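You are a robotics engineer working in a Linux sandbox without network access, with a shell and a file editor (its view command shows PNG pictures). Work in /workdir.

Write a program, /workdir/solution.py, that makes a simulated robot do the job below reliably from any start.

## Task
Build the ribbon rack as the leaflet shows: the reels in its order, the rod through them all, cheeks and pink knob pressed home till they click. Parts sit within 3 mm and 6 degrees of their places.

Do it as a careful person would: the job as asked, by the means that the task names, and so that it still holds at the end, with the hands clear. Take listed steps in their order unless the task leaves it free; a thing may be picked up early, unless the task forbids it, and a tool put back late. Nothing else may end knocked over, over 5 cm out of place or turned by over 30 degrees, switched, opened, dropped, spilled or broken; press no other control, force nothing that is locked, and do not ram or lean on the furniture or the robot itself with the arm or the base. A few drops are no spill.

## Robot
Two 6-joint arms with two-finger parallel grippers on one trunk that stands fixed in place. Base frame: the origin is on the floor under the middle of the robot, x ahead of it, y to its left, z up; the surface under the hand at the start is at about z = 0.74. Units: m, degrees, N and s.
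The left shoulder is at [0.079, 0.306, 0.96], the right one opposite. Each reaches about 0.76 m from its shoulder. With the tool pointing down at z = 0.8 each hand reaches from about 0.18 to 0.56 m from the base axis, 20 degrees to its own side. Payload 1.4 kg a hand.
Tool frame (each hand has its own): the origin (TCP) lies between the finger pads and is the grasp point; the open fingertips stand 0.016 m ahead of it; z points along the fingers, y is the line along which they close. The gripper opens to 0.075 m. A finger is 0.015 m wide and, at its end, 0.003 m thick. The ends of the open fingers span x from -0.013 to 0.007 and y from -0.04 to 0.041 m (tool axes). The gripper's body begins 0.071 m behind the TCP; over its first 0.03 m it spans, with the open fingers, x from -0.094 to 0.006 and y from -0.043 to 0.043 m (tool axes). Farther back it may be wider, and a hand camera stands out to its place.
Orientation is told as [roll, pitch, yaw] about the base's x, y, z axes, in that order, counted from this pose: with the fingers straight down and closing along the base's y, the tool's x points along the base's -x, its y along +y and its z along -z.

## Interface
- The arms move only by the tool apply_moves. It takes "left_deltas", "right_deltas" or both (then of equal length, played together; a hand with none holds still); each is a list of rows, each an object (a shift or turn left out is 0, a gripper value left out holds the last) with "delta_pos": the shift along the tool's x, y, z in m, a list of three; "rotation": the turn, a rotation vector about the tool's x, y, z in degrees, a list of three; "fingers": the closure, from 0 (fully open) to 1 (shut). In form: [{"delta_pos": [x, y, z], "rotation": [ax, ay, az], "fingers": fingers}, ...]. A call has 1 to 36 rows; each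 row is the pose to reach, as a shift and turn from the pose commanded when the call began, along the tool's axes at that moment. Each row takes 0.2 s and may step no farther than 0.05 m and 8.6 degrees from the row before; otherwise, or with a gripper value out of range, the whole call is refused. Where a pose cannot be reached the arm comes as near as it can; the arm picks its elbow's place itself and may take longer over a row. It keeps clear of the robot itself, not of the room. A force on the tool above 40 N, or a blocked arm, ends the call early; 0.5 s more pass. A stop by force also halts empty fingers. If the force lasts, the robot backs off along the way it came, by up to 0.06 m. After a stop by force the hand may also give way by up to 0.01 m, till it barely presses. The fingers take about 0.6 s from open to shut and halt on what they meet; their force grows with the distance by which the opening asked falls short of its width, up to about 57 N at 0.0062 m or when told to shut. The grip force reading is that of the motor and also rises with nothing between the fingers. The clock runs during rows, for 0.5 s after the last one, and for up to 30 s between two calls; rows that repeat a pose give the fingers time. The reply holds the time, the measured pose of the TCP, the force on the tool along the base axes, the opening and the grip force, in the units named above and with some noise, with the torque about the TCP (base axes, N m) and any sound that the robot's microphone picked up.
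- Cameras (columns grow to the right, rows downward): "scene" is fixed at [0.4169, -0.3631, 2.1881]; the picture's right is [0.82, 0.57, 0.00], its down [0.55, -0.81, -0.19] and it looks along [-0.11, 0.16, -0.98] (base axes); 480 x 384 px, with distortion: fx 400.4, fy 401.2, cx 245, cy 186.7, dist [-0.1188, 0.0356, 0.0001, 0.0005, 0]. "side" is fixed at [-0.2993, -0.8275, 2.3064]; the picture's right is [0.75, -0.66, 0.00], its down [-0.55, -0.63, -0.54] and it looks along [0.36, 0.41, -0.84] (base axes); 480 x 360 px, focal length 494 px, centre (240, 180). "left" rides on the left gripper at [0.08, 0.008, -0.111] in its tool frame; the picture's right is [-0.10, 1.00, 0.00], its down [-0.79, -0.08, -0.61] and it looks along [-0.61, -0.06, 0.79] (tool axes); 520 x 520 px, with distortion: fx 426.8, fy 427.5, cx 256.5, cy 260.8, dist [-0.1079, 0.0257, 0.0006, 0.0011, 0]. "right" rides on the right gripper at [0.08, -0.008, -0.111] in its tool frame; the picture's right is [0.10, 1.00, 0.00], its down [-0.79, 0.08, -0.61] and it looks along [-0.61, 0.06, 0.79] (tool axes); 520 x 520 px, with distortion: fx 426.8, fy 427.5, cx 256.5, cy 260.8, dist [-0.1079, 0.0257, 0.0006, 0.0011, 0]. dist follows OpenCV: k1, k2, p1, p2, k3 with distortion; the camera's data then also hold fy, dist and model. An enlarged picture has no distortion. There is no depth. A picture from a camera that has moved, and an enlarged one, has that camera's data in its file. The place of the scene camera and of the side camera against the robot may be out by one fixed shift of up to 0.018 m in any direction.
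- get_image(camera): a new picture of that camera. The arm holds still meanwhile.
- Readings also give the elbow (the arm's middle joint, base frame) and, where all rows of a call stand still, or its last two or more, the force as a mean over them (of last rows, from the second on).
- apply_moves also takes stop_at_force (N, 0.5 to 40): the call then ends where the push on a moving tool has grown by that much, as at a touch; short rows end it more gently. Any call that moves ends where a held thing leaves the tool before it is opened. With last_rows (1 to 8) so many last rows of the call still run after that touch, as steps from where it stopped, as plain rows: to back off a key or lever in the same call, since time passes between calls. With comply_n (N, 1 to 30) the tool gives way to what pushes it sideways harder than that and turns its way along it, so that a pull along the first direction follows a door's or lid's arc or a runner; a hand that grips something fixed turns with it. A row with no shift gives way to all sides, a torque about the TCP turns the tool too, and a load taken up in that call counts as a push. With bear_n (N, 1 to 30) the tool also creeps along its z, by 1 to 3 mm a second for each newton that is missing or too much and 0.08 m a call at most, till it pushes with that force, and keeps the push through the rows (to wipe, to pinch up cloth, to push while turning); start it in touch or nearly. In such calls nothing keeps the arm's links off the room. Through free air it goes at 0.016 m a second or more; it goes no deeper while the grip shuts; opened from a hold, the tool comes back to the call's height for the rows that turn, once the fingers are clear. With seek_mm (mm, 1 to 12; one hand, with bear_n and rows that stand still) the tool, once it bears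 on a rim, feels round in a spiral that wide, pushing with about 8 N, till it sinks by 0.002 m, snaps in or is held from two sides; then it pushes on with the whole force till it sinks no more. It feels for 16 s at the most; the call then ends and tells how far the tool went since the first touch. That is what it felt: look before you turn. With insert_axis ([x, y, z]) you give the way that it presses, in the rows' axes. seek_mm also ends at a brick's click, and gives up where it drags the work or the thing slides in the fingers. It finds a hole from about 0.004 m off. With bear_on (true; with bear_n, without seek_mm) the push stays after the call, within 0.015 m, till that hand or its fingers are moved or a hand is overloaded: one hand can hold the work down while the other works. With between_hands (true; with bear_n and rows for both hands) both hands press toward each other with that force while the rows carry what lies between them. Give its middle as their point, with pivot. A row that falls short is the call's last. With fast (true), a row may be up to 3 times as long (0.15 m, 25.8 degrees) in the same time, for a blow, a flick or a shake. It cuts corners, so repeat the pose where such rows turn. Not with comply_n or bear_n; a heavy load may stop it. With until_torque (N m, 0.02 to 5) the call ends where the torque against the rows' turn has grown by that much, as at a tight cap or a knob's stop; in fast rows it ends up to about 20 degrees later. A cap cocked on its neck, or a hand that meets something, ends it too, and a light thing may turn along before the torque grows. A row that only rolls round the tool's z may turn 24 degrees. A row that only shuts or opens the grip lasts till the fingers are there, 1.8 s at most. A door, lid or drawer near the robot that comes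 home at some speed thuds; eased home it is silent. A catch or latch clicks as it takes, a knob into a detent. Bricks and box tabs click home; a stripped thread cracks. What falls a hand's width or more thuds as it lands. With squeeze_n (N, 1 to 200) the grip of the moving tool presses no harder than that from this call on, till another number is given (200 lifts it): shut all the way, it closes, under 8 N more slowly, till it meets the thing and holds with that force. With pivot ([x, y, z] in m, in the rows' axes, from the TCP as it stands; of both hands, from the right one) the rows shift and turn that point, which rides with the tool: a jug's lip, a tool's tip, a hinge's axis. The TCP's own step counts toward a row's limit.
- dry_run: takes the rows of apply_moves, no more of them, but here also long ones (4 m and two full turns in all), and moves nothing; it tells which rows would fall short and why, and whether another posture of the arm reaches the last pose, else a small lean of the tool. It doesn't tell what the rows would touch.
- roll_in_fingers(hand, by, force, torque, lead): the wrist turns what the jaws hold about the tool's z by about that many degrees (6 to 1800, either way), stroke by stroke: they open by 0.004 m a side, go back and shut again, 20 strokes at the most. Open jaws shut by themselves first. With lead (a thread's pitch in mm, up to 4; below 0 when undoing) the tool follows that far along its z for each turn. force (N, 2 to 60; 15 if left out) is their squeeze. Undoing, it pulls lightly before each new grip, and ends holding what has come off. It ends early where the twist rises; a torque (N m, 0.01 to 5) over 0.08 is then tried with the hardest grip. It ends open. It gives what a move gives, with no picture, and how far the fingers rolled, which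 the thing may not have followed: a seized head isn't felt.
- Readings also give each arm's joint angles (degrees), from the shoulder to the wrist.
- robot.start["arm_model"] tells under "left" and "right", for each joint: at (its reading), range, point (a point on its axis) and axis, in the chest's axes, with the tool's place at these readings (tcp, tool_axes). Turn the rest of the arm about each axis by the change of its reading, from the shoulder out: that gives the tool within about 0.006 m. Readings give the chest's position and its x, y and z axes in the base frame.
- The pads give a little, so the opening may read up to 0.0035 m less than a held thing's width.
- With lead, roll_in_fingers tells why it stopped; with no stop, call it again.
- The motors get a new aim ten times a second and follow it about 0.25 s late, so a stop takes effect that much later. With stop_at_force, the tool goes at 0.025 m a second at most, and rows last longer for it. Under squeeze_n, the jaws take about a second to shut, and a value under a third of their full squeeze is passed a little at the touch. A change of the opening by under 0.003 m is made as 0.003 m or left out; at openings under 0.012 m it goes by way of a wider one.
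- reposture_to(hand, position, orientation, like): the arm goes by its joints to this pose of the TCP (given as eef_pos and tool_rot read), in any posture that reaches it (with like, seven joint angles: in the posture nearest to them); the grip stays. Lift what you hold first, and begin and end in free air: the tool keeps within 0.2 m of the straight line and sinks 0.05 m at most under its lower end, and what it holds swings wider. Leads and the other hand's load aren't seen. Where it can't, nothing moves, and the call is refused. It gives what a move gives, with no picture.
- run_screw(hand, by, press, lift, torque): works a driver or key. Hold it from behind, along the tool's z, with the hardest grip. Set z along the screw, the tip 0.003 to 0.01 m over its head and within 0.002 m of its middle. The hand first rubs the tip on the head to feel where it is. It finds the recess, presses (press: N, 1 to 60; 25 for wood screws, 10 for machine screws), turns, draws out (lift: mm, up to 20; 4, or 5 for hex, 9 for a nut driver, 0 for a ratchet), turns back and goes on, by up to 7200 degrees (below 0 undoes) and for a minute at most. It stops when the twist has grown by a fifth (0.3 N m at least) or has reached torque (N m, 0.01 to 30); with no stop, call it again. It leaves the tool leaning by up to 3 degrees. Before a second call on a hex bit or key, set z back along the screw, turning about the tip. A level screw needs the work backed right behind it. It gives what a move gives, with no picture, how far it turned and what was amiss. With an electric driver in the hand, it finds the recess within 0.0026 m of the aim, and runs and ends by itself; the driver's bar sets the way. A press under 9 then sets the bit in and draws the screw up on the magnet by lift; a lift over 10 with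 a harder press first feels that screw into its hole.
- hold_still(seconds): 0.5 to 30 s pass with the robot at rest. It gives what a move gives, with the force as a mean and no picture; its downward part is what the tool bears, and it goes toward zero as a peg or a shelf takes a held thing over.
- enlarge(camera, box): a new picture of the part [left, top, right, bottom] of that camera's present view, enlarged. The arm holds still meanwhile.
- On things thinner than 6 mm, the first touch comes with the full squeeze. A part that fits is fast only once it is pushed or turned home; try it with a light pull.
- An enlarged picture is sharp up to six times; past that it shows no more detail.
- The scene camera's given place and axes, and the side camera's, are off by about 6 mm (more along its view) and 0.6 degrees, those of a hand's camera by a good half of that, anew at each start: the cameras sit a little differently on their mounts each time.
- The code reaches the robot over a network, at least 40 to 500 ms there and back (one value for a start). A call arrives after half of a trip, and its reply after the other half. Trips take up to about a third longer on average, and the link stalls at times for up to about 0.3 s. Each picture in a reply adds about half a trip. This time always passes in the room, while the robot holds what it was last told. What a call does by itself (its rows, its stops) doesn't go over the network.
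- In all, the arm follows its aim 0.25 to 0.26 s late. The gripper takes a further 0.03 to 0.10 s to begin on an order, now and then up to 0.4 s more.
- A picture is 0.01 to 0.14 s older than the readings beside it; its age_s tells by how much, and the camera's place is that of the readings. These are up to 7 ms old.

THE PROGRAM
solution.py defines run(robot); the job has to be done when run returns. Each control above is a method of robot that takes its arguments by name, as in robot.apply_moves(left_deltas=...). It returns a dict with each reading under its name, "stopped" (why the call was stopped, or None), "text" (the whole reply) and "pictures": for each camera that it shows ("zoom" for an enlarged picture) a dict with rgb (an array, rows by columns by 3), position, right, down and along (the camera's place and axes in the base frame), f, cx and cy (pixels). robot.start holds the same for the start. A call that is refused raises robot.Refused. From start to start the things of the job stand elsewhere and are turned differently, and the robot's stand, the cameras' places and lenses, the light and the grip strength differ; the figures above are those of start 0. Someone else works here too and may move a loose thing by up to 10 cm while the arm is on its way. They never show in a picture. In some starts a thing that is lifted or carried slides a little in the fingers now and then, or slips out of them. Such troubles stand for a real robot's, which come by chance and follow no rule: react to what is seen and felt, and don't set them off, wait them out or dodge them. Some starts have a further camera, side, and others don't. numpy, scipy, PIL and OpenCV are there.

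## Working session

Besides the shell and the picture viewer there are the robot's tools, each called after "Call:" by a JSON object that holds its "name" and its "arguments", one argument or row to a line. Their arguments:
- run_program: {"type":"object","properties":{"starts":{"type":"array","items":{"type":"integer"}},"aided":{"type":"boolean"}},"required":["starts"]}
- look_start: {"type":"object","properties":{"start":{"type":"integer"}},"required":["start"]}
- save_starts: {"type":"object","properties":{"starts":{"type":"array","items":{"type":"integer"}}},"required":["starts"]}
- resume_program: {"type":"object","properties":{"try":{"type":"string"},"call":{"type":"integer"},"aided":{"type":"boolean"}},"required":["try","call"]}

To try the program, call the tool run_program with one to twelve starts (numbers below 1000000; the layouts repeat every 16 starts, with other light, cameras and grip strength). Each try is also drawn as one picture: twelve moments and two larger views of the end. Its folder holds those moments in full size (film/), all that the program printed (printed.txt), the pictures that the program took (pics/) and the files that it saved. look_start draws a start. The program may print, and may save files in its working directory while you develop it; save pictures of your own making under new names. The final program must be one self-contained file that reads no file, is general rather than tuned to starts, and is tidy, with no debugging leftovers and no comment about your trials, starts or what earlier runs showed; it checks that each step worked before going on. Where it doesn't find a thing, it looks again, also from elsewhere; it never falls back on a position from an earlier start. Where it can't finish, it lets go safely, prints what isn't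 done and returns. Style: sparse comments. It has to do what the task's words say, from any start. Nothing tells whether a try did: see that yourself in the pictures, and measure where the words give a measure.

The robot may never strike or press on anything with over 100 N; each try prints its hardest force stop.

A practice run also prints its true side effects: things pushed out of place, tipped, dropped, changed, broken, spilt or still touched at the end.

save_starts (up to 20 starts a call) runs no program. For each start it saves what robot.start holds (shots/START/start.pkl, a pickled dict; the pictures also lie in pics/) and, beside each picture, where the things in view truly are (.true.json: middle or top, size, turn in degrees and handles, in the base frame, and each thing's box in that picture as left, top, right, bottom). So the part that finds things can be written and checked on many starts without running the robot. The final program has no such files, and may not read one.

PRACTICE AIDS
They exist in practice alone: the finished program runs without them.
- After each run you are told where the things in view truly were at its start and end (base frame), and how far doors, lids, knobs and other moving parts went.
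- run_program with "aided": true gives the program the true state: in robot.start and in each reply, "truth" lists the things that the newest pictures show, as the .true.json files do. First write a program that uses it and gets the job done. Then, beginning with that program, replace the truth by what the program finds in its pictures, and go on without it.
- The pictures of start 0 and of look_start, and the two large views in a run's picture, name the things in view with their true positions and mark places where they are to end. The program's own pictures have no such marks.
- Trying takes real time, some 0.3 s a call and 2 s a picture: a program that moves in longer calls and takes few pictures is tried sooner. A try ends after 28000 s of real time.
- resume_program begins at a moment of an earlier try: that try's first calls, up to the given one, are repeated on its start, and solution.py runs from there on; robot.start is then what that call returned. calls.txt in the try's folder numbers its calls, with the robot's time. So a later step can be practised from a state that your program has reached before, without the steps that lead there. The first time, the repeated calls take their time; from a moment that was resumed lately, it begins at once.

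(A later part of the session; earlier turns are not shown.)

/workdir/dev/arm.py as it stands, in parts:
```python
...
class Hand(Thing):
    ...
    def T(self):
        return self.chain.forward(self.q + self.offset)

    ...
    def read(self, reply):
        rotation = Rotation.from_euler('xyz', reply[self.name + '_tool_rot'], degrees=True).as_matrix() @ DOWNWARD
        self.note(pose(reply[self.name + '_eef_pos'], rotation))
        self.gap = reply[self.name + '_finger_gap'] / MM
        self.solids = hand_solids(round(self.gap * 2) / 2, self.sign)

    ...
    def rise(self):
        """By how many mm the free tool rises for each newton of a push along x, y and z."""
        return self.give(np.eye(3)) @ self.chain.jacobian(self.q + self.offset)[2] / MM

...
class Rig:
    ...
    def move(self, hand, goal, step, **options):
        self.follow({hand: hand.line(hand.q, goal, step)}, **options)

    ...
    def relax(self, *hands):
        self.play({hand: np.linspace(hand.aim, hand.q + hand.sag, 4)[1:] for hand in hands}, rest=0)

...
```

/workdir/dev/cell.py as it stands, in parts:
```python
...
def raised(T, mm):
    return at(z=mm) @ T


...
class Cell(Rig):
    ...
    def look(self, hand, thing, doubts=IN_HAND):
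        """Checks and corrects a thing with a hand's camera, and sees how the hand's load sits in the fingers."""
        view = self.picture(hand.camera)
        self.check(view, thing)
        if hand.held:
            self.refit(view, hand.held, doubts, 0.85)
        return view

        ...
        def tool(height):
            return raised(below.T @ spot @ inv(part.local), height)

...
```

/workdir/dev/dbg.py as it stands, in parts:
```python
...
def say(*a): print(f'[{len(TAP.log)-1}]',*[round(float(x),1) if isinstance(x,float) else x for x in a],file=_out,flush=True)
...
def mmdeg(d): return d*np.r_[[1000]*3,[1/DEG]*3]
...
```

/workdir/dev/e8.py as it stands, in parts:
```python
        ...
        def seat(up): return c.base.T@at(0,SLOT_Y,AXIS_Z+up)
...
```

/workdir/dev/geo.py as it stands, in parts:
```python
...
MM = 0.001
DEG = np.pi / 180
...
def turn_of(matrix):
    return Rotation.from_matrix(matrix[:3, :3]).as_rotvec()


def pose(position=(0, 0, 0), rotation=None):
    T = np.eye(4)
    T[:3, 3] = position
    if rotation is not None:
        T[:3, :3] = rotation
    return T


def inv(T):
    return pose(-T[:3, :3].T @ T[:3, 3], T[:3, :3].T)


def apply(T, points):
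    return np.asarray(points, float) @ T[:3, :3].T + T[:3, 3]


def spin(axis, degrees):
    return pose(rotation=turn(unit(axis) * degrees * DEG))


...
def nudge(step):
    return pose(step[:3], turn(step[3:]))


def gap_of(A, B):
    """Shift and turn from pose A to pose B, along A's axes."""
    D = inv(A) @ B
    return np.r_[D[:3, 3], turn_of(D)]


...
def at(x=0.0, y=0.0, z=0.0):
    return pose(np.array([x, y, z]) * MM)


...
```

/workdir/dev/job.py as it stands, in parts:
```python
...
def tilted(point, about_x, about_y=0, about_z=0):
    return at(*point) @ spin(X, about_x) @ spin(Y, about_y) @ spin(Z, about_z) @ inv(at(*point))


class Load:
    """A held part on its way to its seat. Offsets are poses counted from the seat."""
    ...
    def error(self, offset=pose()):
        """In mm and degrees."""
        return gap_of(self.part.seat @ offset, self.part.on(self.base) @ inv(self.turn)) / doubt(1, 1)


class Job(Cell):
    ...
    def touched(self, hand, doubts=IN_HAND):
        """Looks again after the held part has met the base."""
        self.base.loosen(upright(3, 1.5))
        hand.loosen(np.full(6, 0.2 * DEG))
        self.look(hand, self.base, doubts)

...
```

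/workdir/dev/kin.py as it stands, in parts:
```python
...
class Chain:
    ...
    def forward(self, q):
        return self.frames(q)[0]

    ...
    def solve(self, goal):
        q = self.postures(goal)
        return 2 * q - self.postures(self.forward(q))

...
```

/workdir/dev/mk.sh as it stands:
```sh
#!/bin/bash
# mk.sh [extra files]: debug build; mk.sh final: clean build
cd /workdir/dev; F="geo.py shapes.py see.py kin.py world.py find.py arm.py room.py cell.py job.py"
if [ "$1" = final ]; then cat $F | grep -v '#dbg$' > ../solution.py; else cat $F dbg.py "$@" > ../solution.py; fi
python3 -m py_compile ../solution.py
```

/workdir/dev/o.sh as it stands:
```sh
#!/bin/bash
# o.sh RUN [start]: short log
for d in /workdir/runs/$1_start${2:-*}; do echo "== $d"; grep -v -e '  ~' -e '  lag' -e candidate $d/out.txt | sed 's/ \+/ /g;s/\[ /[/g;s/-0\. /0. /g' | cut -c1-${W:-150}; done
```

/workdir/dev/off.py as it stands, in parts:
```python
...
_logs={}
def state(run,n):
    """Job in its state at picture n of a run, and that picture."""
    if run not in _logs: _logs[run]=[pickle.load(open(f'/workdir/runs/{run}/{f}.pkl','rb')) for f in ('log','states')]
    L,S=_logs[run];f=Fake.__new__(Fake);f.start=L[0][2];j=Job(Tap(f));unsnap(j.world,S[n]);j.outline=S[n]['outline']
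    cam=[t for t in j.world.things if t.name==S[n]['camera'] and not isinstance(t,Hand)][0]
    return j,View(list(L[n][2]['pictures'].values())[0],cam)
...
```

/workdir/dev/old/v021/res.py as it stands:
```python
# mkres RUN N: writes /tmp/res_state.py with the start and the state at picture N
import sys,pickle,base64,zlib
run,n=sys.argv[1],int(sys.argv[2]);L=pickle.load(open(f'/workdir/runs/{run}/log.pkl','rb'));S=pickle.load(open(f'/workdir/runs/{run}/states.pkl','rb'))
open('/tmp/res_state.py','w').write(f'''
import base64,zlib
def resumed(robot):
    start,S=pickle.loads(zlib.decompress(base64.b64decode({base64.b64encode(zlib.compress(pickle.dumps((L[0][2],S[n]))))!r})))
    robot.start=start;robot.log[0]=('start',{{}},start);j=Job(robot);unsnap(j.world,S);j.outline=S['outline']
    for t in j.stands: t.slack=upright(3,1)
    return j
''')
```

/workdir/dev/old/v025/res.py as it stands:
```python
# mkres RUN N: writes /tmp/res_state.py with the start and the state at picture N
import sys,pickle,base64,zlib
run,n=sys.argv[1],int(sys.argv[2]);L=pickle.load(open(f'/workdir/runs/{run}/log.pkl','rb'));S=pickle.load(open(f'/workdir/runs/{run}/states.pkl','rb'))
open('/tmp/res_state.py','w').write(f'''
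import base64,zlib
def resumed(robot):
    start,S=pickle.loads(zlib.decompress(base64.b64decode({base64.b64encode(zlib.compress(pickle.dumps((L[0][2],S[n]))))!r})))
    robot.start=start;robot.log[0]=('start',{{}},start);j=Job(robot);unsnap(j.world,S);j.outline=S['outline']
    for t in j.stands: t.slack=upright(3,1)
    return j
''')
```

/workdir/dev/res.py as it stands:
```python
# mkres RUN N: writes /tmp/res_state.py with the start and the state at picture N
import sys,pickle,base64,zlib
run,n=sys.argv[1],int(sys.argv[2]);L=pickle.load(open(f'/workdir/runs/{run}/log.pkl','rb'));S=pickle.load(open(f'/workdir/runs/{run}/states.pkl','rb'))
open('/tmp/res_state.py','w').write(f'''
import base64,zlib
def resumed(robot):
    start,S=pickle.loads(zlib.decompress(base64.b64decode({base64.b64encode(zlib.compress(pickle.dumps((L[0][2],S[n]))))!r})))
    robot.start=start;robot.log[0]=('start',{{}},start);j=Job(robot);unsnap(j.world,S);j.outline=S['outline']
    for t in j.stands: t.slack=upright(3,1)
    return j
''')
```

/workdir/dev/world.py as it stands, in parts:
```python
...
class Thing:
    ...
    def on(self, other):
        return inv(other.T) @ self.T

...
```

```bash
cd /workdir/dev; W=200 ./o.sh 026 7; ls ../runs/026_start7 | grep z_
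```

```text
== /workdir/runs/026_start7
[4] M [0.4 1.3 -0.9] [-0.3 -1. -0.4] [0.2 0. 0.2] [0.6 0.1 -0.2]
[6] ends -7.6 9.974095
[9] reach [1.1 -2.6 -1.8 0.7 0.1 -0.3]
[10] grasped knob 22.0 [1.3 -1.5 -3.4 0.6 0.1 0. ]
[15] reach [0.6 -1. -0.3 0.1 0.2 -0.1]
[16] grasped rod 22.4 [-0.7 -0.3 -1.9 0. 0.1 0. ]
[18] press 6 lead 37.0 27.1 [-2.9, 6.1, -0.4] [-2.2, -4.5, 0.1] rod [-3.2 -3.2 0.2 -0.5 -0.1 -0.3] knob [-1.3 4.9 -0.9 0.8 0.6 0.2]
[19] press 9 lead 57.9 45.2 [-3.2, 7.7, -1.0] [2.3, -8.1, -0.1] rod [-0.9 -1. -0.3 -0.3 -0.1 0. ] knob [-0.4 2.5 -0.7 0.8 0.4 0. ]
[20] press 12 lead 75.6 59.7 [-2.4, 10.9, -0.3] [0.2, -8.9, 0.4] rod [-1.2 -2. 0.4 -0.5 -0.2 0. ] knob [-0.7 3.7 -0.4 0.8 0.4 0. ]
[21] press 14 lead 87.0 69.1 [-2.5, 12.5, 0.0] [-0.4, -12.0, -0.5] rod [-1.3 -3. 0.8 -0.6 -0.2 0. ] knob [-0.6 4.7 -0.1 0.9 0.4 0.1]
[22] press 16 lead 99.0 78.6 [-3.5, 13.6, -0.4] [0.4, -14.4, -0.1] rod [-1.1 -3.5 1.2 -0.7 -0.3 -0.2] knob [-0.3 5.5 0.5 1. 0.4 0.1]
[23] press 18 lead 110.4 88.2 [-1.3, 15.2, -1.3] [-1.1, -14.8, -1.0] rod [-1.7 -4.4 1.8 -0.8 -0.3 -0.2] knob [-0.4 6.2 0.2 1.1 0.4 0.1]
[24] ! ['heard: snap', 'stops so far: 1', 'stopped in row 5 (left hand): the arm was blocked; the commanded pose is now the measured one']
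[25] ! ['stops so far: 1']
[26] ! ['stops so far: 1']
[26] stop stopped in row 5 (left hand): the arm was blocked; the commanded pose is now the measured one
[27] ! ['stops so far: 1']
[28] ! ['stops so far: 1']
[29] ! ['stops so far: 1']
[30] ! ['stops so far: 1']
[31] ! ['stops so far: 1']
[32] ! ['stops so far: 1']
[33] ! ['stops so far: 1']
[34] ! ['stops so far: 1']
[35] ! ['stops so far: 1']
[38] M [0.3 1. -0.2] [-0.1 -0.1 -0.2] [0.2 -0.4 0.2] [0.6 0. 0. ]
[39] ! ['stops so far: 1']
[40] ends -7.6 10.082902
[41] ! ['stops so far: 1']
[43] ! ['stops so far: 1']
[43] reach [0.1 -1.1 0.7 0.3 0. -0.4]
[44] ! ['stops so far: 1']
[44] grasped knob 22.4 [-0.6 -0.5 -0.7 0.2 0.1 -0.1]
[45] ! ['stops so far: 1']
[47] ! ['stops so far: 1']
[49] ! ['stops so far: 1']
[49] reach [0.8 -0.2 0.7 -0.1 0.2 0.2]
[50] ! ['stops so far: 1']
[50] grasped rod 22.7 [-0.6 0.1 -0.8 -0.2 0. 0.2]
[51] ! ['stops so far: 1']
[52] ! ['stops so far: 1']
[52] press 6 lead 37.3 27.3 [-1.4, 5.1, 0.1] [0.5, -4.5, 0.1] rod [-2.9 -3.4 0.6 -0.4 0.1 -0.7] knob [-1.7 6.3 -0.6 1.2 0.6 0. ]
[53] ! ['stops so far: 1']
[53] press 9 lead 58.2 45.2 [-2.5, 9.0, -0.2] [-0.4, -8.1, 0.3] rod [-0.6 -1.1 0.2 -0.3 0. -0.2] knob [-1.4 4. -0.5 1.2 0.5 -0.2]
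[54] ! ['stops so far: 1']
[54] press 12 lead 76.0 59.5 [-0.5, 10.3, -0.4] [-1.1, -9.0, -1.7] rod [-0.8 -2.3 0.8 -0.5 -0.1 -0.3] knob [-1.6 5.3 0.1 1.3 0.5 -0.2]
[55] ! ['stops so far: 1']
[55] press 14 lead 88.0 69.1 [-1.3, 12.3, -1.0] [-0.5, -12.8, 0.1] rod [-0.8 -2.9 1. -0.6 -0.1 -0.4] knob [-1.4 6.1 0.1 1.4 0.5 0. ]
[56] ! ['stops so far: 1']
[56] press 16 lead 99.8 78.6 [-3.2, 14.8, -0.1] [-0.4, -13.3, -1.4] rod [-1. -3.5 1.5 -0.7 -0.1 -0.5] knob [-1.4 7. 0.2 1.5 0.5 -0.1]
[57] ! ['stops so far: 1']
[57] press 18 lead 111.5 87.8 [-3.2, 16.1, -0.8] [2.1, -15.5, -0.4] rod [-0.7 -4.2 2. -0.8 -0.2 -0.5] knob [-1.6 8. 0.6 1.6 0.5 -0.1]
[58] ! ['stops so far: 1']
[58] press 20 lead 123.4 97.2 [-6.6, 19.6, -1.3] [-0.2, -17.6, 0.2] rod [-1.1 -5. 2.1 -0.9 -0.3 -0.5] knob [-1.3 8.7 0.8 1.6 0.5 0. ]
[59] ! ['stops so far: 2', 'stopped in row 5 (left hand): the arm was blocked; the commanded pose is now the measured one']
[60] ! ['stops so far: 2']
[61] ! ['stops so far: 2']
[61] stop stopped in row 5 (left hand): the arm was blocked; the commanded pose is now the measured one
[62] ! ['stops so far: 2']
[63] ! ['stops so far: 2']
[64] ! ['stops so far: 2']
[65] ! ['stops so far: 2']
[66] ! ['stops so far: 2']
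[67] ! ['stops so far: 2']
[68] ! ['stops so far: 2']
[69] ! ['stops so far: 2']
[70] ! ['stops so far: 2']
[73] M [0.1 1.1 0.1] [-0.2 -0.2 0.3] [0. -0.9 0.4] [0.3 -0.3 0.4]
z_3.jpg
z_37.jpg
z_38.jpg
z_4.jpg
z_72.jpg
z_73.jpg
```

```bash
cd /workdir/dev
./mk.sh; cat > /tmp/v.py <<'EOF'
import os;os.environ['NOOV']='1'
import off;from off import *
off._out=open('/dev/null','w')
import re
for run in ('025_start1','025_start0','025_start4','025_start7'):
  txt=open(f'/workdir/runs/{run}/out.txt').read()
  for m in re.finditer(r'\[(\d+)\]\s+hover',txt):
    n=int(m.group(1));j,v=state(run,n);hand=j.left
    if hand.held not in j.cheeks: continue
    L=off._logs[run][0];j,v=state(run,n+5);cheek=j.left.held;hand=j.left;T5=hand.T
    j,v=state(run,n);hand=j.left;cheek=hand.held
    out=np.sign(cheek.seat[1,3]);rise=hand.rise()@j.base.T[:3,:3];side=-np.sign(rise[0])
    turn_=pose() if cheek.on(j.base)[0,0]>0 else spin(Z,180)
    res=[]
    for k in range(0,5):
        if k:
            rows=L[n+k][1]['left_deltas'];r=rows[-1];hand.aim=hand.chain.solve(hand.chain.forward(hand.aim)@nudge(np.r_[r['delta_pos'],np.radians(r['rotation'])]));hand.read(L[n+k][2])
        P=inv(cheek.seat)@cheek.on(j.base)@inv(turn_)
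        c=apply(P,np.array([13*side,out*4.9,-43])*MM)/MM
        res.append((c-[13*side,out*4.9,-31])*[side,out,1])
    print(run[-6:],n,'out',out,'rise',rise,'side',side,*res[:4],turn_of(P)/DEG)
EOF
OMP_NUM_THREADS=1 PYTHONPATH=. python3 /tmp/v.py | sed 's/ \+/ /g;s/\[ /[/g'
```

```text
Traceback (most recent call last):
  File "/tmp/v.py", line 2, in <module>
    import off;from off import *
    ^^^^^^^^^^
  File "/workdir/dev/off.py", line 4, in <module>
    exec(open('/workdir/solution.py').read())
    ~~~~^^^^^^^^^^^^^^^^^^^^^^^^^^^^^^^^^^^^^
  File "<string>", line 6, in <module>
ModuleNotFoundError: No module named 'cv2'
```

```bash
cd /workdir/dev; python3 res.py 025_start1 54; cat > e13.py <<'EOF'
def _trial(self,load,watcher,variants):
    cheek,hand=load.part,load.hand;out = np.sign(cheek.seat[1, 3])
    rise = hand.rise() @ self.base.T[:3, :3]
    side, dip = -np.sign(rise[0]), max(0, -out * rise[1])
    say('rise',rise,side,dip)
    def corner(x, y, z, pitch=12, roll=6):
        return at(side * x, out * y, 12 + z) @ tilted((13 * side, out * 4.9, -43), -out * roll, side * pitch)
    O=(0,0,0)
    for v in variants:
        y0=dict(A=5,B=5,C=5,D=3.5,E=3.5)[v]
        self.move(hand, load.tool(corner(-8, y0, 14)), 6)
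        self.look(hand, self.base)
        h=load.error(corner(-8, y0, 14));b=self.base.T
        def lead(stages):
            self.lead(load,[(o,np.array(f)*[side,out,1]) for o,f in stages],1.5)
            c=apply(inv(cheek.seat)@cheek.on(self.base)@inv(load.turn),np.array([13*side,out*4.9,-43])*MM)/MM
            return (c-[13*side,out*4.9,-31])*[side,out,1]
        down=[(corner(-8, y0, 4), O), (corner(-8, y0, -2.5), O)]
        if v=='A': f1=lead(down+[(corner(-8, -3, -3.5-2.5*dip), (0, -2.5, 0))])
        if v=='C': f1=lead(down+[(corner(-8, -3, -2.5-2.5*dip), (0, -4.5, 0))])
        if v in 'BD': f1=lead(down+[(corner(-8,y0-1,-0.5),O),(corner(-8, -6, -0.5-dip), (0, -1, 0)),(corner(-8, -5, -3.5-dip), (0, -1, 0))])
        if v=='E': f1=lead([(corner(-8, y0, 5), O), (corner(-8, y0, 1), O),(corner(-8, -6, -dip), (0, -1, 0)),(corner(-8, -5, -3.5-dip), (0, -1, 0))])
        f2=lead([(corner(-5, 0, -6), (1, 0, -0.5)),(corner(2, 2, -8, 12, 4), (3.5, 0.7, -1))])
        f3=lead([(corner(1, 1, -9, 6, 2), (2, 0.5, -4)), (corner(0, 0, -12, 0, 0), (0, 0, -3.5))])
        self.relax(hand)
        self.touched(hand)
        e=load.error()
        say('T',v,'IN ' if e[2]<7 else 'out',h[:3],f1,f2,f3,e[:3],'base',mmdeg(gap_of(b,self.base.T))[[0,1,5]])
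        self.move(hand, raised(hand.T, 40 - load.error()[2]), 5, rest=0)
def _run(robot):
    j=resumed(robot);c=j.left.held
    _trial(j,Load(j.base,j.left,pose() if c.on(j.base)[0,0]>0 else spin(Z,180)),j.right,'BCDE'*4)
EOF
./mk.sh /tmp/res_state.py e13.py
```

```text
(no output)
```

Call:
{"name": "resume_program", "arguments": {
  "try": "025_start1",
  "call": 54
}}

```text
start 1: the program ran to its end; ended at 474 s after 128 calls; force stops 0; side effects: rb cheek0 is still touched; picture: runs/027_start1/film.png
truly, at the start (base frame, m): ribbon rack base middle [0.439, 0.073, 0.759], turned -110.0 degrees; red ribbon reel middle [0.49, -0.326, 0.775], turned -1.0 degrees; yellow ribbon reel middle [0.371, -0.289, 0.775], turned -1.0 degrees; green ribbon reel middle [0.493, -0.176, 0.775], turned 0.0 degrees; blue ribbon reel middle [0.372, -0.209, 0.775], turned -1.0 degrees; purple ribbon reel middle [0.491, -0.251, 0.775], turned -1.0 degrees; rack rod middle [0.319, 0.402, 0.774], turned -10.0 degrees; rack cheek middle [0.476, 0.42, 0.782], turned -100.0 degrees; rack cheek middle [0.458, 0.322, 0.782], turned -100.0 degrees; end knob middle [0.386, 0.325, 0.764], turned -10.0 degrees; ribbon rack frame parts board middle [0.408, 0.382, 0.756], turned -100.0 degrees; ribbon rack reel parts board middle [0.431, -0.25, 0.754], turned -91.0 degrees
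truly, at the end (base frame, m): ribbon rack base middle [0.427, 0.075, 0.759], turned -105.0 degrees; red ribbon reel middle [0.49, -0.326, 0.775], turned -1.0 degrees; yellow ribbon reel middle [0.371, -0.289, 0.775], turned -1.0 degrees; green ribbon reel middle [0.493, -0.176, 0.775], turned 0.0 degrees; blue ribbon reel middle [0.372, -0.209, 0.775], turned -1.0 degrees; purple ribbon reel middle [0.491, -0.251, 0.775], turned -1.0 degrees; rack rod middle [0.319, 0.402, 0.774], turned -10.0 degrees; rack cheek middle [0.448, 0.161, 0.819], turned -106.0 degrees; rack cheek middle [0.404, -0.011, 0.78], turned -105.0 degrees; end knob middle [0.386, 0.325, 0.764], turned -10.0 degrees; ribbon rack frame parts board middle [0.408, 0.382, 0.756], turned -100.0 degrees; leaflet middle [0.767, 0.11, 0.873], turned -83.0 degrees; ribbon rack reel parts board middle [0.431, -0.25, 0.754], turned -91.0 degrees
```

```bash
cd /workdir/dev; W=200 ./o.sh 027 1
```

```text
== /workdir/runs/027_start1
[0] rise [3.6 0. 3.5] -1.0 0.0
[7] T B IN [-0.9 -0.1 0.7] [-8.1 -2. -1.5] [1.3 -0.9 -4.6] [4.7 -1.5 -11. ] [0.1 -0.1 1.7] base [-0.2 0. 0.3]
[15] T C out [-1.1 -1.6 -0.7] [-8. -1.9 -1. ] [-6.5 4.9 1. ] [-4. 1.5 -1.5] [5.9 3. 12.7] base [-0.2 0.1 0. ]
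[23] T D IN [-1.2 -1.7 -0.8] [-8.5 -3.1 -2. ] [1.3 -0.8 -4.7] [4.3 -1.5 -11.2] [0.7 0.1 1.4] base [-0.6 -0.1 0.4]
[31] T E IN [-2.3 -2. -0.7] [-8.2 -2. -2.5] [0.8 -0.7 -4.8] [4.1 -1.5 -11.8] [0.4 0.1 1.3] base [-1. 0.1 0.3]
[39] T B IN [-1.5 -2.6 -1.3] [-7.9 -2.8 -2.8] [0.9 -0.3 -5.1] [3.6 -1.4 -12.3] [0.3 0.1 1.3] base [-1. 0.1 0.4]
[47] T C out [-2.3 -3.1 -0.1] [-8.3 -2.5 -0.6] [-7.5 4.1 1. ] [-5.2 1. -1.2] [7. 2.8 13. ] base [-0.6 0. 0. ]
[55] T D IN [-1.9 -2.6 -1.2] [-7.7 -3.1 -1.6] [1.9 -0.5 -4.6] [4.6 -1.3 -10.9] [0.3 0.2 1.5] base [-0.3 -0.2 0.4]
[63] T E IN [-3.9 -2.1 -1.1] [-7.6 -2.9 -2. ] [1.2 -0.9 -4.9] [4.5 -1.3 -11.6] [0.3 0.2 1.4] base [-0.9 -0.1 0.5]
[71] T B IN [-1.4 -2.7 -1.7] [-8. -2.9 -2.2] [1.1 0. -5.2] [4.5 -1.2 -12. ] [0.1 0.1 1.4] base [-0.8 0.1 0.4]
[79] T C out [-2.1 -2.6 -1.5] [-7.4 -3.3 -0.9] [-6.5 3.5 1.1] [-4.1 0.2 -1.8] [5.6 2. 12.6] base [-0.4 0.2 0. ]
[87] T D IN [-1.5 -3.2 -0.7] [-5.4 -3.1 -3. ] [1.6 -0.9 -5.7] [4.8 -1.2 -12.4] [0.1 0.2 1.4] base [-1.2 0. 0.5]
[95] T E IN [-1.2 -2.4 -0.8] [-5.2 -3.3 -2.3] [1.9 -0.5 -5.1] [4.8 -1.2 -12. ] [0.2 0.1 1.2] base [-1.5 0. 0.5]
[103] T B out [-2.2 -2.5 -1. ] [-7.6 -0.2 -1.1] [-5.7 2.7 0.8] [-3.3 1.2 -2. ] [5. 2.2 12.6] base [-0.5 0.3 0. ]
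[111] T C IN [-1.2 -3. -0.9] [-7.9 -6.2 -0.9] [0.9 -1.7 -4.9] [3.9 -4.9 -12.1] [0. 0.5 1.5] base [-0.8 -2. 0.4]
[119] T D out [-1.7 -2. -1.2] [-8. -0.6 -0.6] [-7.4 1.3 1.2] [-5.5 0.6 -1.5] [6.9 2. 12.6] base [-0.3 0.1 -0.1]
[127] T E IN [-1.2 -2.7 -1.2] [-8. -2.9 -2.3] [3.1 -0.5 -5.3] [5.7 -0.4 -11.8] [0.2 0.1 1.2] base [-1.6 0.5 0.7]
```

```bash
cd /workdir/dev && wc -l *.py && cat job.py
```

```text
   220 arm.py
    38 bench.py
   445 cell.py
    64 dbg.py
    40 dims.py
    23 e1.py
    43 e10.py
    15 e11.py
    22 e12.py
    32 e13.py
    30 e2.py
    18 e3.py
    18 e4.py
    22 e5.py
    38 e6.py
    32 e7.py
    44 e8.py
    17 e9.py
     9 ed.py
   139 find.py
    87 fing.py
    26 flex.py
    40 fr.py
     8 fr2.py
    27 fr3.py
   139 geo.py
   357 job.py
    59 kin.py
    39 lib0.py
     7 mod0.py
    38 off.py
    79 par.py
    27 reach.py
    50 rec.py
    15 replay.py
    11 res.py
   115 room.py
   149 see.py
    87 shapes.py
     7 t.py
    20 t1.py
    13 t10.py
     8 t11.py
    13 t12.py
     5 t13.py
    22 t14.py
     9 t15.py
    21 t16.py
    13 t2.py
     7 t20.py
    13 t3.py
    15 t4.py
    15 t5.py
    26 t6.py
     9 t7.py
    26 t8.py
    16 t9.py
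    52 tools.py
   173 world.py
  3152 total


# ---------------------------------------------------------------- the job

DIVIDERS = [entry for k in (-1.5, -0.5, 0.5, 1.5) for entry in
            fan((0, k * PITCH, 29), (0, 180), 3, {11: abs(k) - 0.5}, range(-20, 50, 5))]
LEAD = 115  # mm by which the aim may lie beyond the tool in a push
SETBACKS = 20
SETBACKS = 5  #dbg


def tilted(point, about_x, about_y=0, about_z=0):
    return at(*point) @ spin(X, about_x) @ spin(Y, about_y) @ spin(Z, about_z) @ inv(at(*point))


class Load:
    """A held part on its way to its seat. Offsets are poses counted from the seat."""

    def __init__(self, base, hand, turn):
        self.base, self.hand, self.part, self.turn = base, hand, hand.held, turn

    def tool(self, offset):
        return self.base.T @ self.part.seat @ offset @ self.turn @ inv(self.part.local)

    def error(self, offset=pose()):
        """In mm and degrees."""
        return gap_of(self.part.seat @ offset, self.part.on(self.base) @ inv(self.turn)) / doubt(1, 1)


class Job(Cell):
    def stations(self):
        """Free places to which the base can be drawn, its own first."""
        relief = self.relief(self.base, *self.base.children())
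        free = relief.within & (relief.widen(9) < self.table.T[2, 3] + 2 * MM)
        foot = wire(self.base.solids[:1], 10)
        here = self.base.T
        goals = [flat(here[0, 3] + dx * MM, here[1, 3] + dy * MM, yaw * DEG, here[2, 3])
                 for dx in range(-175, 76, 25) for dy in range(-75, 76, 25) for yaw in (-30, -20, -10, -5, 0, 6, 12, 18)]
        return [here] + [goal for goal in goals if all(
            free[relief.index(apply(here @ nudge(gap_of(here, goal) * share), foot))].all() for share in (1, 0.75, 0.5))]

    def place_base(self, *stages):
        """Draws the base to where the hands best reach the parts of the first stage, and if it can be, of the next."""
        stations = self.stations()

        def costs(parts):
            total = np.zeros(len(stations))
            for part in parts:
                picks = {hand: np.minimum(self.holds(hand, part, part.T, [LIFT], self.relief(part))[0], 12) + part.kind.costs
                         for hand in self.hands_for(part)}
                total += [min((self.seat_costs(hand, part, station) + pick).min() for hand, pick in picks.items())
                          for station in stations]
            return total

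        now, later = (costs([part for part in parts if not part.fitted]) for parts in (stages + ([],))[:2])
        drawing = np.array([0] + [3 + miss(station, self.base.T) / 70 for station in stations[1:]])
        best = np.argmin(drawing + now + np.minimum(later, later.min() + 3))
        say('station', len(stations), now[0], later[0], '->', now[best], later[best], later.min(), self.base.T[:2, 3] * 1000, round(yaw_of(self.base.T) / DEG), stations[best][:2, 3] * 1000, round(yaw_of(stations[best]) / DEG))  #dbg
        if best:
            self.draw_base(stations[best])

    def draw_base(self, goal):
        shift, relief = inv(self.base.T) @ goal, self.relief()
        handles = Kind(DIVIDERS + [(cheek.seat @ hold, width, 3 + cost) for cheek in self.cheeks if cheek.fitted
                                   for hold, width, cost in fan((0, 0, 6), (0, 180), 9.8, {0: 0}, range(-20, 50, 5))])
        costs = {hand: handles.costs + rate(hand, self.base.T @ handles.grips, [LIFT], relief, [opened(handles.widths)])
                 + rate(hand, goal @ handles.grips, [LIFT]) for hand in self.hands}
        hand = min(costs, key=lambda hand: costs[hand].min())
        k = costs[hand].argmin()
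        say('handle', hand.name, costs[hand][k], tool_words(self.base.T @ handles.grips[k]))  #dbg
        if np.isinf(costs[hand][k]):
            return
        self.grasp(hand, self.base, handles.grips[k], handles.widths[k])
        hold, start = hand.on(self.base), self.base.T
        self.feed(hand, [(start @ shift @ hold, 0 * Z)], 8)
        moved = hand.T @ inv(hold)
        self.base.local = flat(moved[0, 3], moved[1, 3], yaw_of(moved))
        self.base.loosen(upright(4, 3))
        self.release(hand)
        self.look(hand, self.base)
        say('drawn', mmdeg(gap_of(start @ shift, self.base.T)))  #dbg

    def bring(self, part, offset):
        """Fetches a part and holds it at an offset from its seat."""
        hand = self.fetch(part)

        def plan():
            cost, turn = self.turned(hand, self.base.T @ part.seat, part.ways(self.base.T), part.kind.flips, self.relief())
            if np.isinf(cost):
                part.well_held = False
                raise Setback(f'the {part.name} cannot be set in its place in this grip')
            return Load(self.base, hand, turn)

        self.travel(hand, self.aloft(hand, plan().tool(offset)))
        self.look(hand, self.base)
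        if (part.support or 0) < FOUND:
            part.well_held = False
            raise Setback(f'the {part.name} does not sit in the fingers')
        return plan()

    def lead(self, load, stages, step):
        """Leads a load through stages of (offset, push along the base's axes)."""
        self.feed(load.hand, [(load.tool(offset), self.base.T[:3, :3] @ push) for offset, push in stages], step)

    def touched(self, hand, doubts=IN_HAND):
        """Looks again after the held part has met the base."""
        self.base.loosen(upright(3, 1.5))
        hand.loosen(np.full(6, 0.2 * DEG))
        self.look(hand, self.base, doubts)

    def leave(self, hand):
        """Lets go of a part in its seat and makes sure that it is there."""
        part = hand.held
        if part is self.rod:
            part.fitted = True
            return self.release(hand, self.base, at(y=part.on(self.base)[1, 3] / MM, z=AXIS_Z), SEATED)
        self.release(hand, self.base, part.seat, SEATED)
        if not part.fitted:
            self.look(hand, part)
            error = gap_of(part.seat, part.local) / doubt(1, 1)
            say('  left', error)  #dbg
            if np.linalg.norm(error[:3]) > 4 or np.hypot(error[3], error[5]) > 6:
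                part.put(self.table, part.on(self.table), FALLEN)
                raise Setback(f'the {part.name} does not sit in its place')
            part.fitted = part.kind is REEL or part.presses > 2 and np.linalg.norm(error[:3]) < 1.5

    def press(self, part, pushes):
        """Pushes with growing force, given for each hand as a direction, and rocks the tool till the part clicks."""
        aims = {hand: hand.aim for hand in pushes}
        part.presses += 1
        for force in (8, 11, 14, 17, 20, 23):
            if part.clicked:
                break
            plans = {}
            for hand, direction in pushes.items():
                lead = aims[hand] + hand.give(force * direction) - hand.q
                lead *= min(1, LEAD / miss(hand.chain.forward(hand.q + lead), hand.chain.forward(hand.q)))
                rocks = [hand.nearest(hand.T @ spin(axis, 2)) - hand.nearest(hand.T) for axis in (X, Y, -X, -Y)] * (force > 14)
                plans[hand] = [*np.linspace(hand.aim, hand.q + lead, 4)[1:], *(hand.q + lead + rock for rock in rocks), hand.q + lead]
            self.play(plans, rest=2)
            say('  press', force, *[(hand.aim - hand.q) / DEG for hand in pushes])  #dbg
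        self.relax(*pushes)

    def enter_cheek(self, cheek):
        """The tenon goes in by one corner, is drawn against two walls of the slot and then set upright."""
        out = np.sign(cheek.seat[1, 3])
        load = self.bring(cheek, at(0, 5 * out, 52))
        hand, watcher = load.hand, self.other(load.hand)
        # Drawn the way in which a push makes the soft arm sink, the corner stays in the slot.
        rise = hand.rise() @ self.base.T[:3, :3]
        side, dip = -np.sign(rise[0]), max(0, -2.5 * out * rise[1])

        def corner(x, y, z, pitch=12, roll=6):
            return at(side * x, out * y, 12 + z) @ tilted((13 * side, 4.9 * out, -43), -out * roll, side * pitch)

        hover = corner(-8, 5, 14)
        legs = [[(corner(-8, 5, 4), (0, 0, 0)), (corner(-8, 5, -2.5), (0, 0, 0)), (corner(-8, -3, -3.5 - dip), (0, -2.5, 0))],
                [(corner(-5, 0, -6), (1, 0, -0.5)), (corner(2, 2, -8, 12, 4), (3.5, 0.7, -1))],
                [(corner(1, 1, -9, 6, 2), (2, 0.5, -4)), (pose(), (0, 0, -3.5))]]
        self.move(hand, load.tool(corner(-8, 5, 40)), 8)
        yaws = yaw_of(self.base.T) / DEG - watcher.sign * np.array([75, 60, 45])
        self.track(self.behold(watcher, cheek.T[:3, 3] - 0.05 * Z, yaws, (40, 30, 50), 430, alone=False), self.base)
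        self.look(hand, self.base)
        for _ in range(7):
            self.move(hand, load.tool(hover), 6)
            self.look(hand, self.base)
            view = self.zoom(watcher.camera, cheek.T[:3, 3] - 0.025 * Z, 70)
            self.track(view, self.base)
            self.refit(view, cheek, IN_HAND, 0.85)
            say('  hover', load.error(hover))  #dbg
            if np.abs(load.error(hover)).max() < 6:
                for stages in legs:
                    self.lead(load, [(offset, np.multiply(push, (side, out, 1))) for offset, push in stages], 1.5)
                self.relax(hand)
                self.touched(hand)
                say('  fed', load.error())  #dbg
                if cheek.clicked or load.error()[2] < 7:
                    return hand
            self.move(hand, raised(hand.T, 40 - load.error()[2]), 5, rest=0)
        cheek.well_held = False
        raise Setback(f'the {cheek.name} does not enter its slot')

    def fit_cheek(self, cheek):
        self.clicking, cheek.clicked = cheek, False
        hand = self.regrip(cheek) if cheek.parent is self.base else self.enter_cheek(cheek)
        self.press(cheek, {hand: -Z})
        self.leave(hand)

    def fit_reel(self, reel):
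        """A reel goes down along its cheek, or aslant: one rim enters, is led to its wall, and the other follows."""
        def rim(side, y, z):
            return at(0, y, z) @ tilted((0, side * 15, -26), -side * 6)

        def along_cheek(side):
            return [(at(0, 3 * side, 24), (0, side, 0)), (at(0, 3 * side, 11), (0, side, 0))]

        free = (0, 0, 0)
        if reel is self.reels[0]:
            above, hover, ways = at(0, -9, 62), at(0, -6, 30), [along_cheek(1)]
        elif reel is self.reels[-1]:
            above, hover = rim(1, -2, 72), rim(1, -2, 60)
            ways = [[(rim(1, -2, 41), free), (rim(1, 3.5, 41), (0, 1, 0)), (at(0, 1.3, 31), free)], along_cheek(-1)]
        else:
            above, hover = rim(-1, -7, 62), rim(-1, -2, 30)
            ways = [[(rim(-1, 3.5, 24), free), (rim(-1, 3.5, 9), free), (rim(-1, -2, 9), (0, -2, 0))]]
        ways[-1] += [(at(z=5), free), (at(z=-1.5), (0, 0, -1))]
        load = self.bring(reel, above)
        hand = load.hand
        for _ in range(5):
            self.move(hand, load.tool(above), 6, rest=0)
            self.move(hand, load.tool(hover), 5)
            self.look(hand, self.base)
            say('  hover', load.error(hover))  #dbg
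            if load.error(hover)[2] < 8:
                for stages in ways:
                    self.lead(load, stages, 2)
                    say('  led', load.error())  #dbg
                    if load.error(stages[-1][0])[2] > 9:
                        break
            self.touched(hand)
            say('  fed', load.error())  #dbg
            if load.error()[2] < 6:
                return self.leave(hand)
            self.relax(hand)
            self.move(hand, raised(hand.T, max(5, -load.error(above)[2])), 6)
        reel.well_held = False
        raise Setback(f'the {reel.name} does not enter its bay')

    def fit_rod(self, rod):
        if not any(hand.held for hand in self.hands):
            self.inspect()
            if self.in_lane(apply(self.knob.T, self.knob.points)):
                self.take(self.knob, direct=False)
        load = self.bring(rod, at(0, 232, 12))
        hand, out, misses = load.hand, 222, 0
        while out > 8:
            if misses > 9:
                rod.well_held = False
                raise Setback('the rod does not go through')
            if out > 200:
                self.aim_at(load, at(0, 219, 0), (0, -216.5, 0))
            goal = next(stop for stop in (180, 145, 110, 75, 42, 0) if stop < out - 10 or not stop)
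            # A tip that sticks is tried all round. Once it is in the far cheek, the rod only needs pushing.
            dip, swing = [(0, 0), (-1, 0), (0, 1), (0, -1), (1, 0)][misses % 5 * (out > 23)]
            before = self.base.T  #dbg
            slant = tilted((0, -15.5, 0), dip, 0, swing)
            self.lead(load, [(slant @ at(y=(out + goal) / 2), (0, -0.5, 0)), (slant @ at(y=goal), (0, -0.5 if out > 23 else -2, 0))], 4)
            self.base.loosen(doubt((0, 5, 0), 0))
            self.touched(hand, IN_HAND[:1])
            out = load.error()[1]
            say('  fed', goal, load.error(), 'base', mmdeg(gap_of(before, self.base.T))[[0, 1, 5]])  #dbg
            misses += out > goal + 8
            if out > max(goal + 10, 23):
                out += 14
                self.move(hand, load.tool(at(y=out)), 4)
                self.look(hand, self.base, IN_HAND[:1])
        self.leave(hand)

    def aim_at(self, load, offset, point):
        """Holds a load at an offset, till one of its points is well on the line of the rod."""
        for _ in range(4):
            self.move(load.hand, load.tool(pose(0.008 * unit(load.part.entry) + 0.005 * Z) @ offset), 6, rest=0)
            self.move(load.hand, load.tool(offset), 3)
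            self.look(load.hand, self.base)
            error = load.error(offset)
            error = error[:3] + np.cross(error[3:] * DEG, point)
            say('  aim', error, load.error(offset))  #dbg
            if np.hypot(error[0], error[2]) < 2.2:
                break

    def fit_knob(self, knob):
        """The left hand holds the rod's head against the push on the knob."""
        load = self.bring(knob, at(0, -42, 8))
        rod = Load(self.base, self.regrip(self.rod), pose())
        self.lead(rod, [(at(y=-1), (0, -1.5, 0))], 2)
        self.touched(self.left, IN_HAND[:1])
        say('  rod', rod.error())  #dbg
        self.clicking, knob.clicked = knob, False
        for _ in range(6):
            self.aim_at(load, at(y=-26), (0, 12, 0))
            self.lead(load, [(at(y=1), (0, 1.5, 0))], 2.5)
            self.base.loosen(upright(3, 1))
            self.track(self.picture(self.right.camera), self.base)
            say('  fed', load.error(), rod.error())  #dbg
            if load.error()[1] - rod.error()[1] > -11:
                self.press(knob, {self.left: -self.base.T[:3, 1], self.right: self.base.T[:3, 1]})
            if knob.clicked:
                self.leave(self.left)
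                return self.leave(self.right)
            self.relax(*self.hands)
        knob.well_held = False
        raise Setback('the knob does not click on')

    def inspect(self):
        """Looks whether all that was fitted still sits in its place."""
        view = self.from_above(self.base.T[:3, 3] + 0.05 * Z, 320)
        self.check(view, self.base)
        say('inspect', *[(part.support or 0) * 10 for part in self.parts if part.fitted])  #dbg
        for part in self.reels + [self.knob]:
            if part.fitted and (part.support or 0) < FOUND:
                self.check(view, part)

    def free_hands(self):
        """Lets go of what is in its seat, gone or not a part, and lifts anything else clear."""
        for hand in self.hands:
            if hand.emptied():
                hand.held.lost, hand.held.fitted = True, False
                self.release(hand, self.table, hand.held.on(self.table), FALLEN)
            elif hand.held and (hand.held.fitted or miss(hand.held.on(self.base), hand.held.seat) < 8):
                self.leave(hand)
            elif hand.shut and not hand.held:
                self.release(hand)
        for hand in self.hands:
            if hand.held:
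                self.relax(hand)
                self.withdraw(hand)

    def build(self):
        """Finds out where everything is and goes on from there."""
        self.free_hands()
        self.survey()
        steps = {CHEEK: self.fit_cheek, REEL: self.fit_reel, ROD: self.fit_rod, KNOB: self.fit_knob}
        stages = self.cheeks, self.parts[2:]
        for k, parts in enumerate(stages):
            if not all(part.fitted for part in parts) and not any(hand.held for hand in self.hands):
                self.place_base(*stages[k:])
            for part in parts:
                if not part.fitted:
                    steps[part.kind](part)
                if not part.fitted:
                    raise Setback(f'the {part.name} has not clicked home')
        self.inspect()
        self.park(*self.hands)

    def give_up(self):
        with suppress(Setback):
            self.free_hands()
        for hand in self.hands:
            with suppress(Setback):
                if hand.held:
                    self.lay(hand)
                self.park(hand)
        missing = [part.name for part in self.parts if part.lost or not part.fitted]
        print('Not fitted: ' + ', '.join(missing) if missing else 'All is fitted, but the last check could not be made.')


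def run(robot):
    job = Job(robot)
    for job.setbacks in range(SETBACKS):
        try:
            job.build()
            print('The rack is built.')
            return
        except Setback as setback:
            print(f'Setback: {setback}')
            say('SETBACK', setback)  #dbg
    job.give_up()
```

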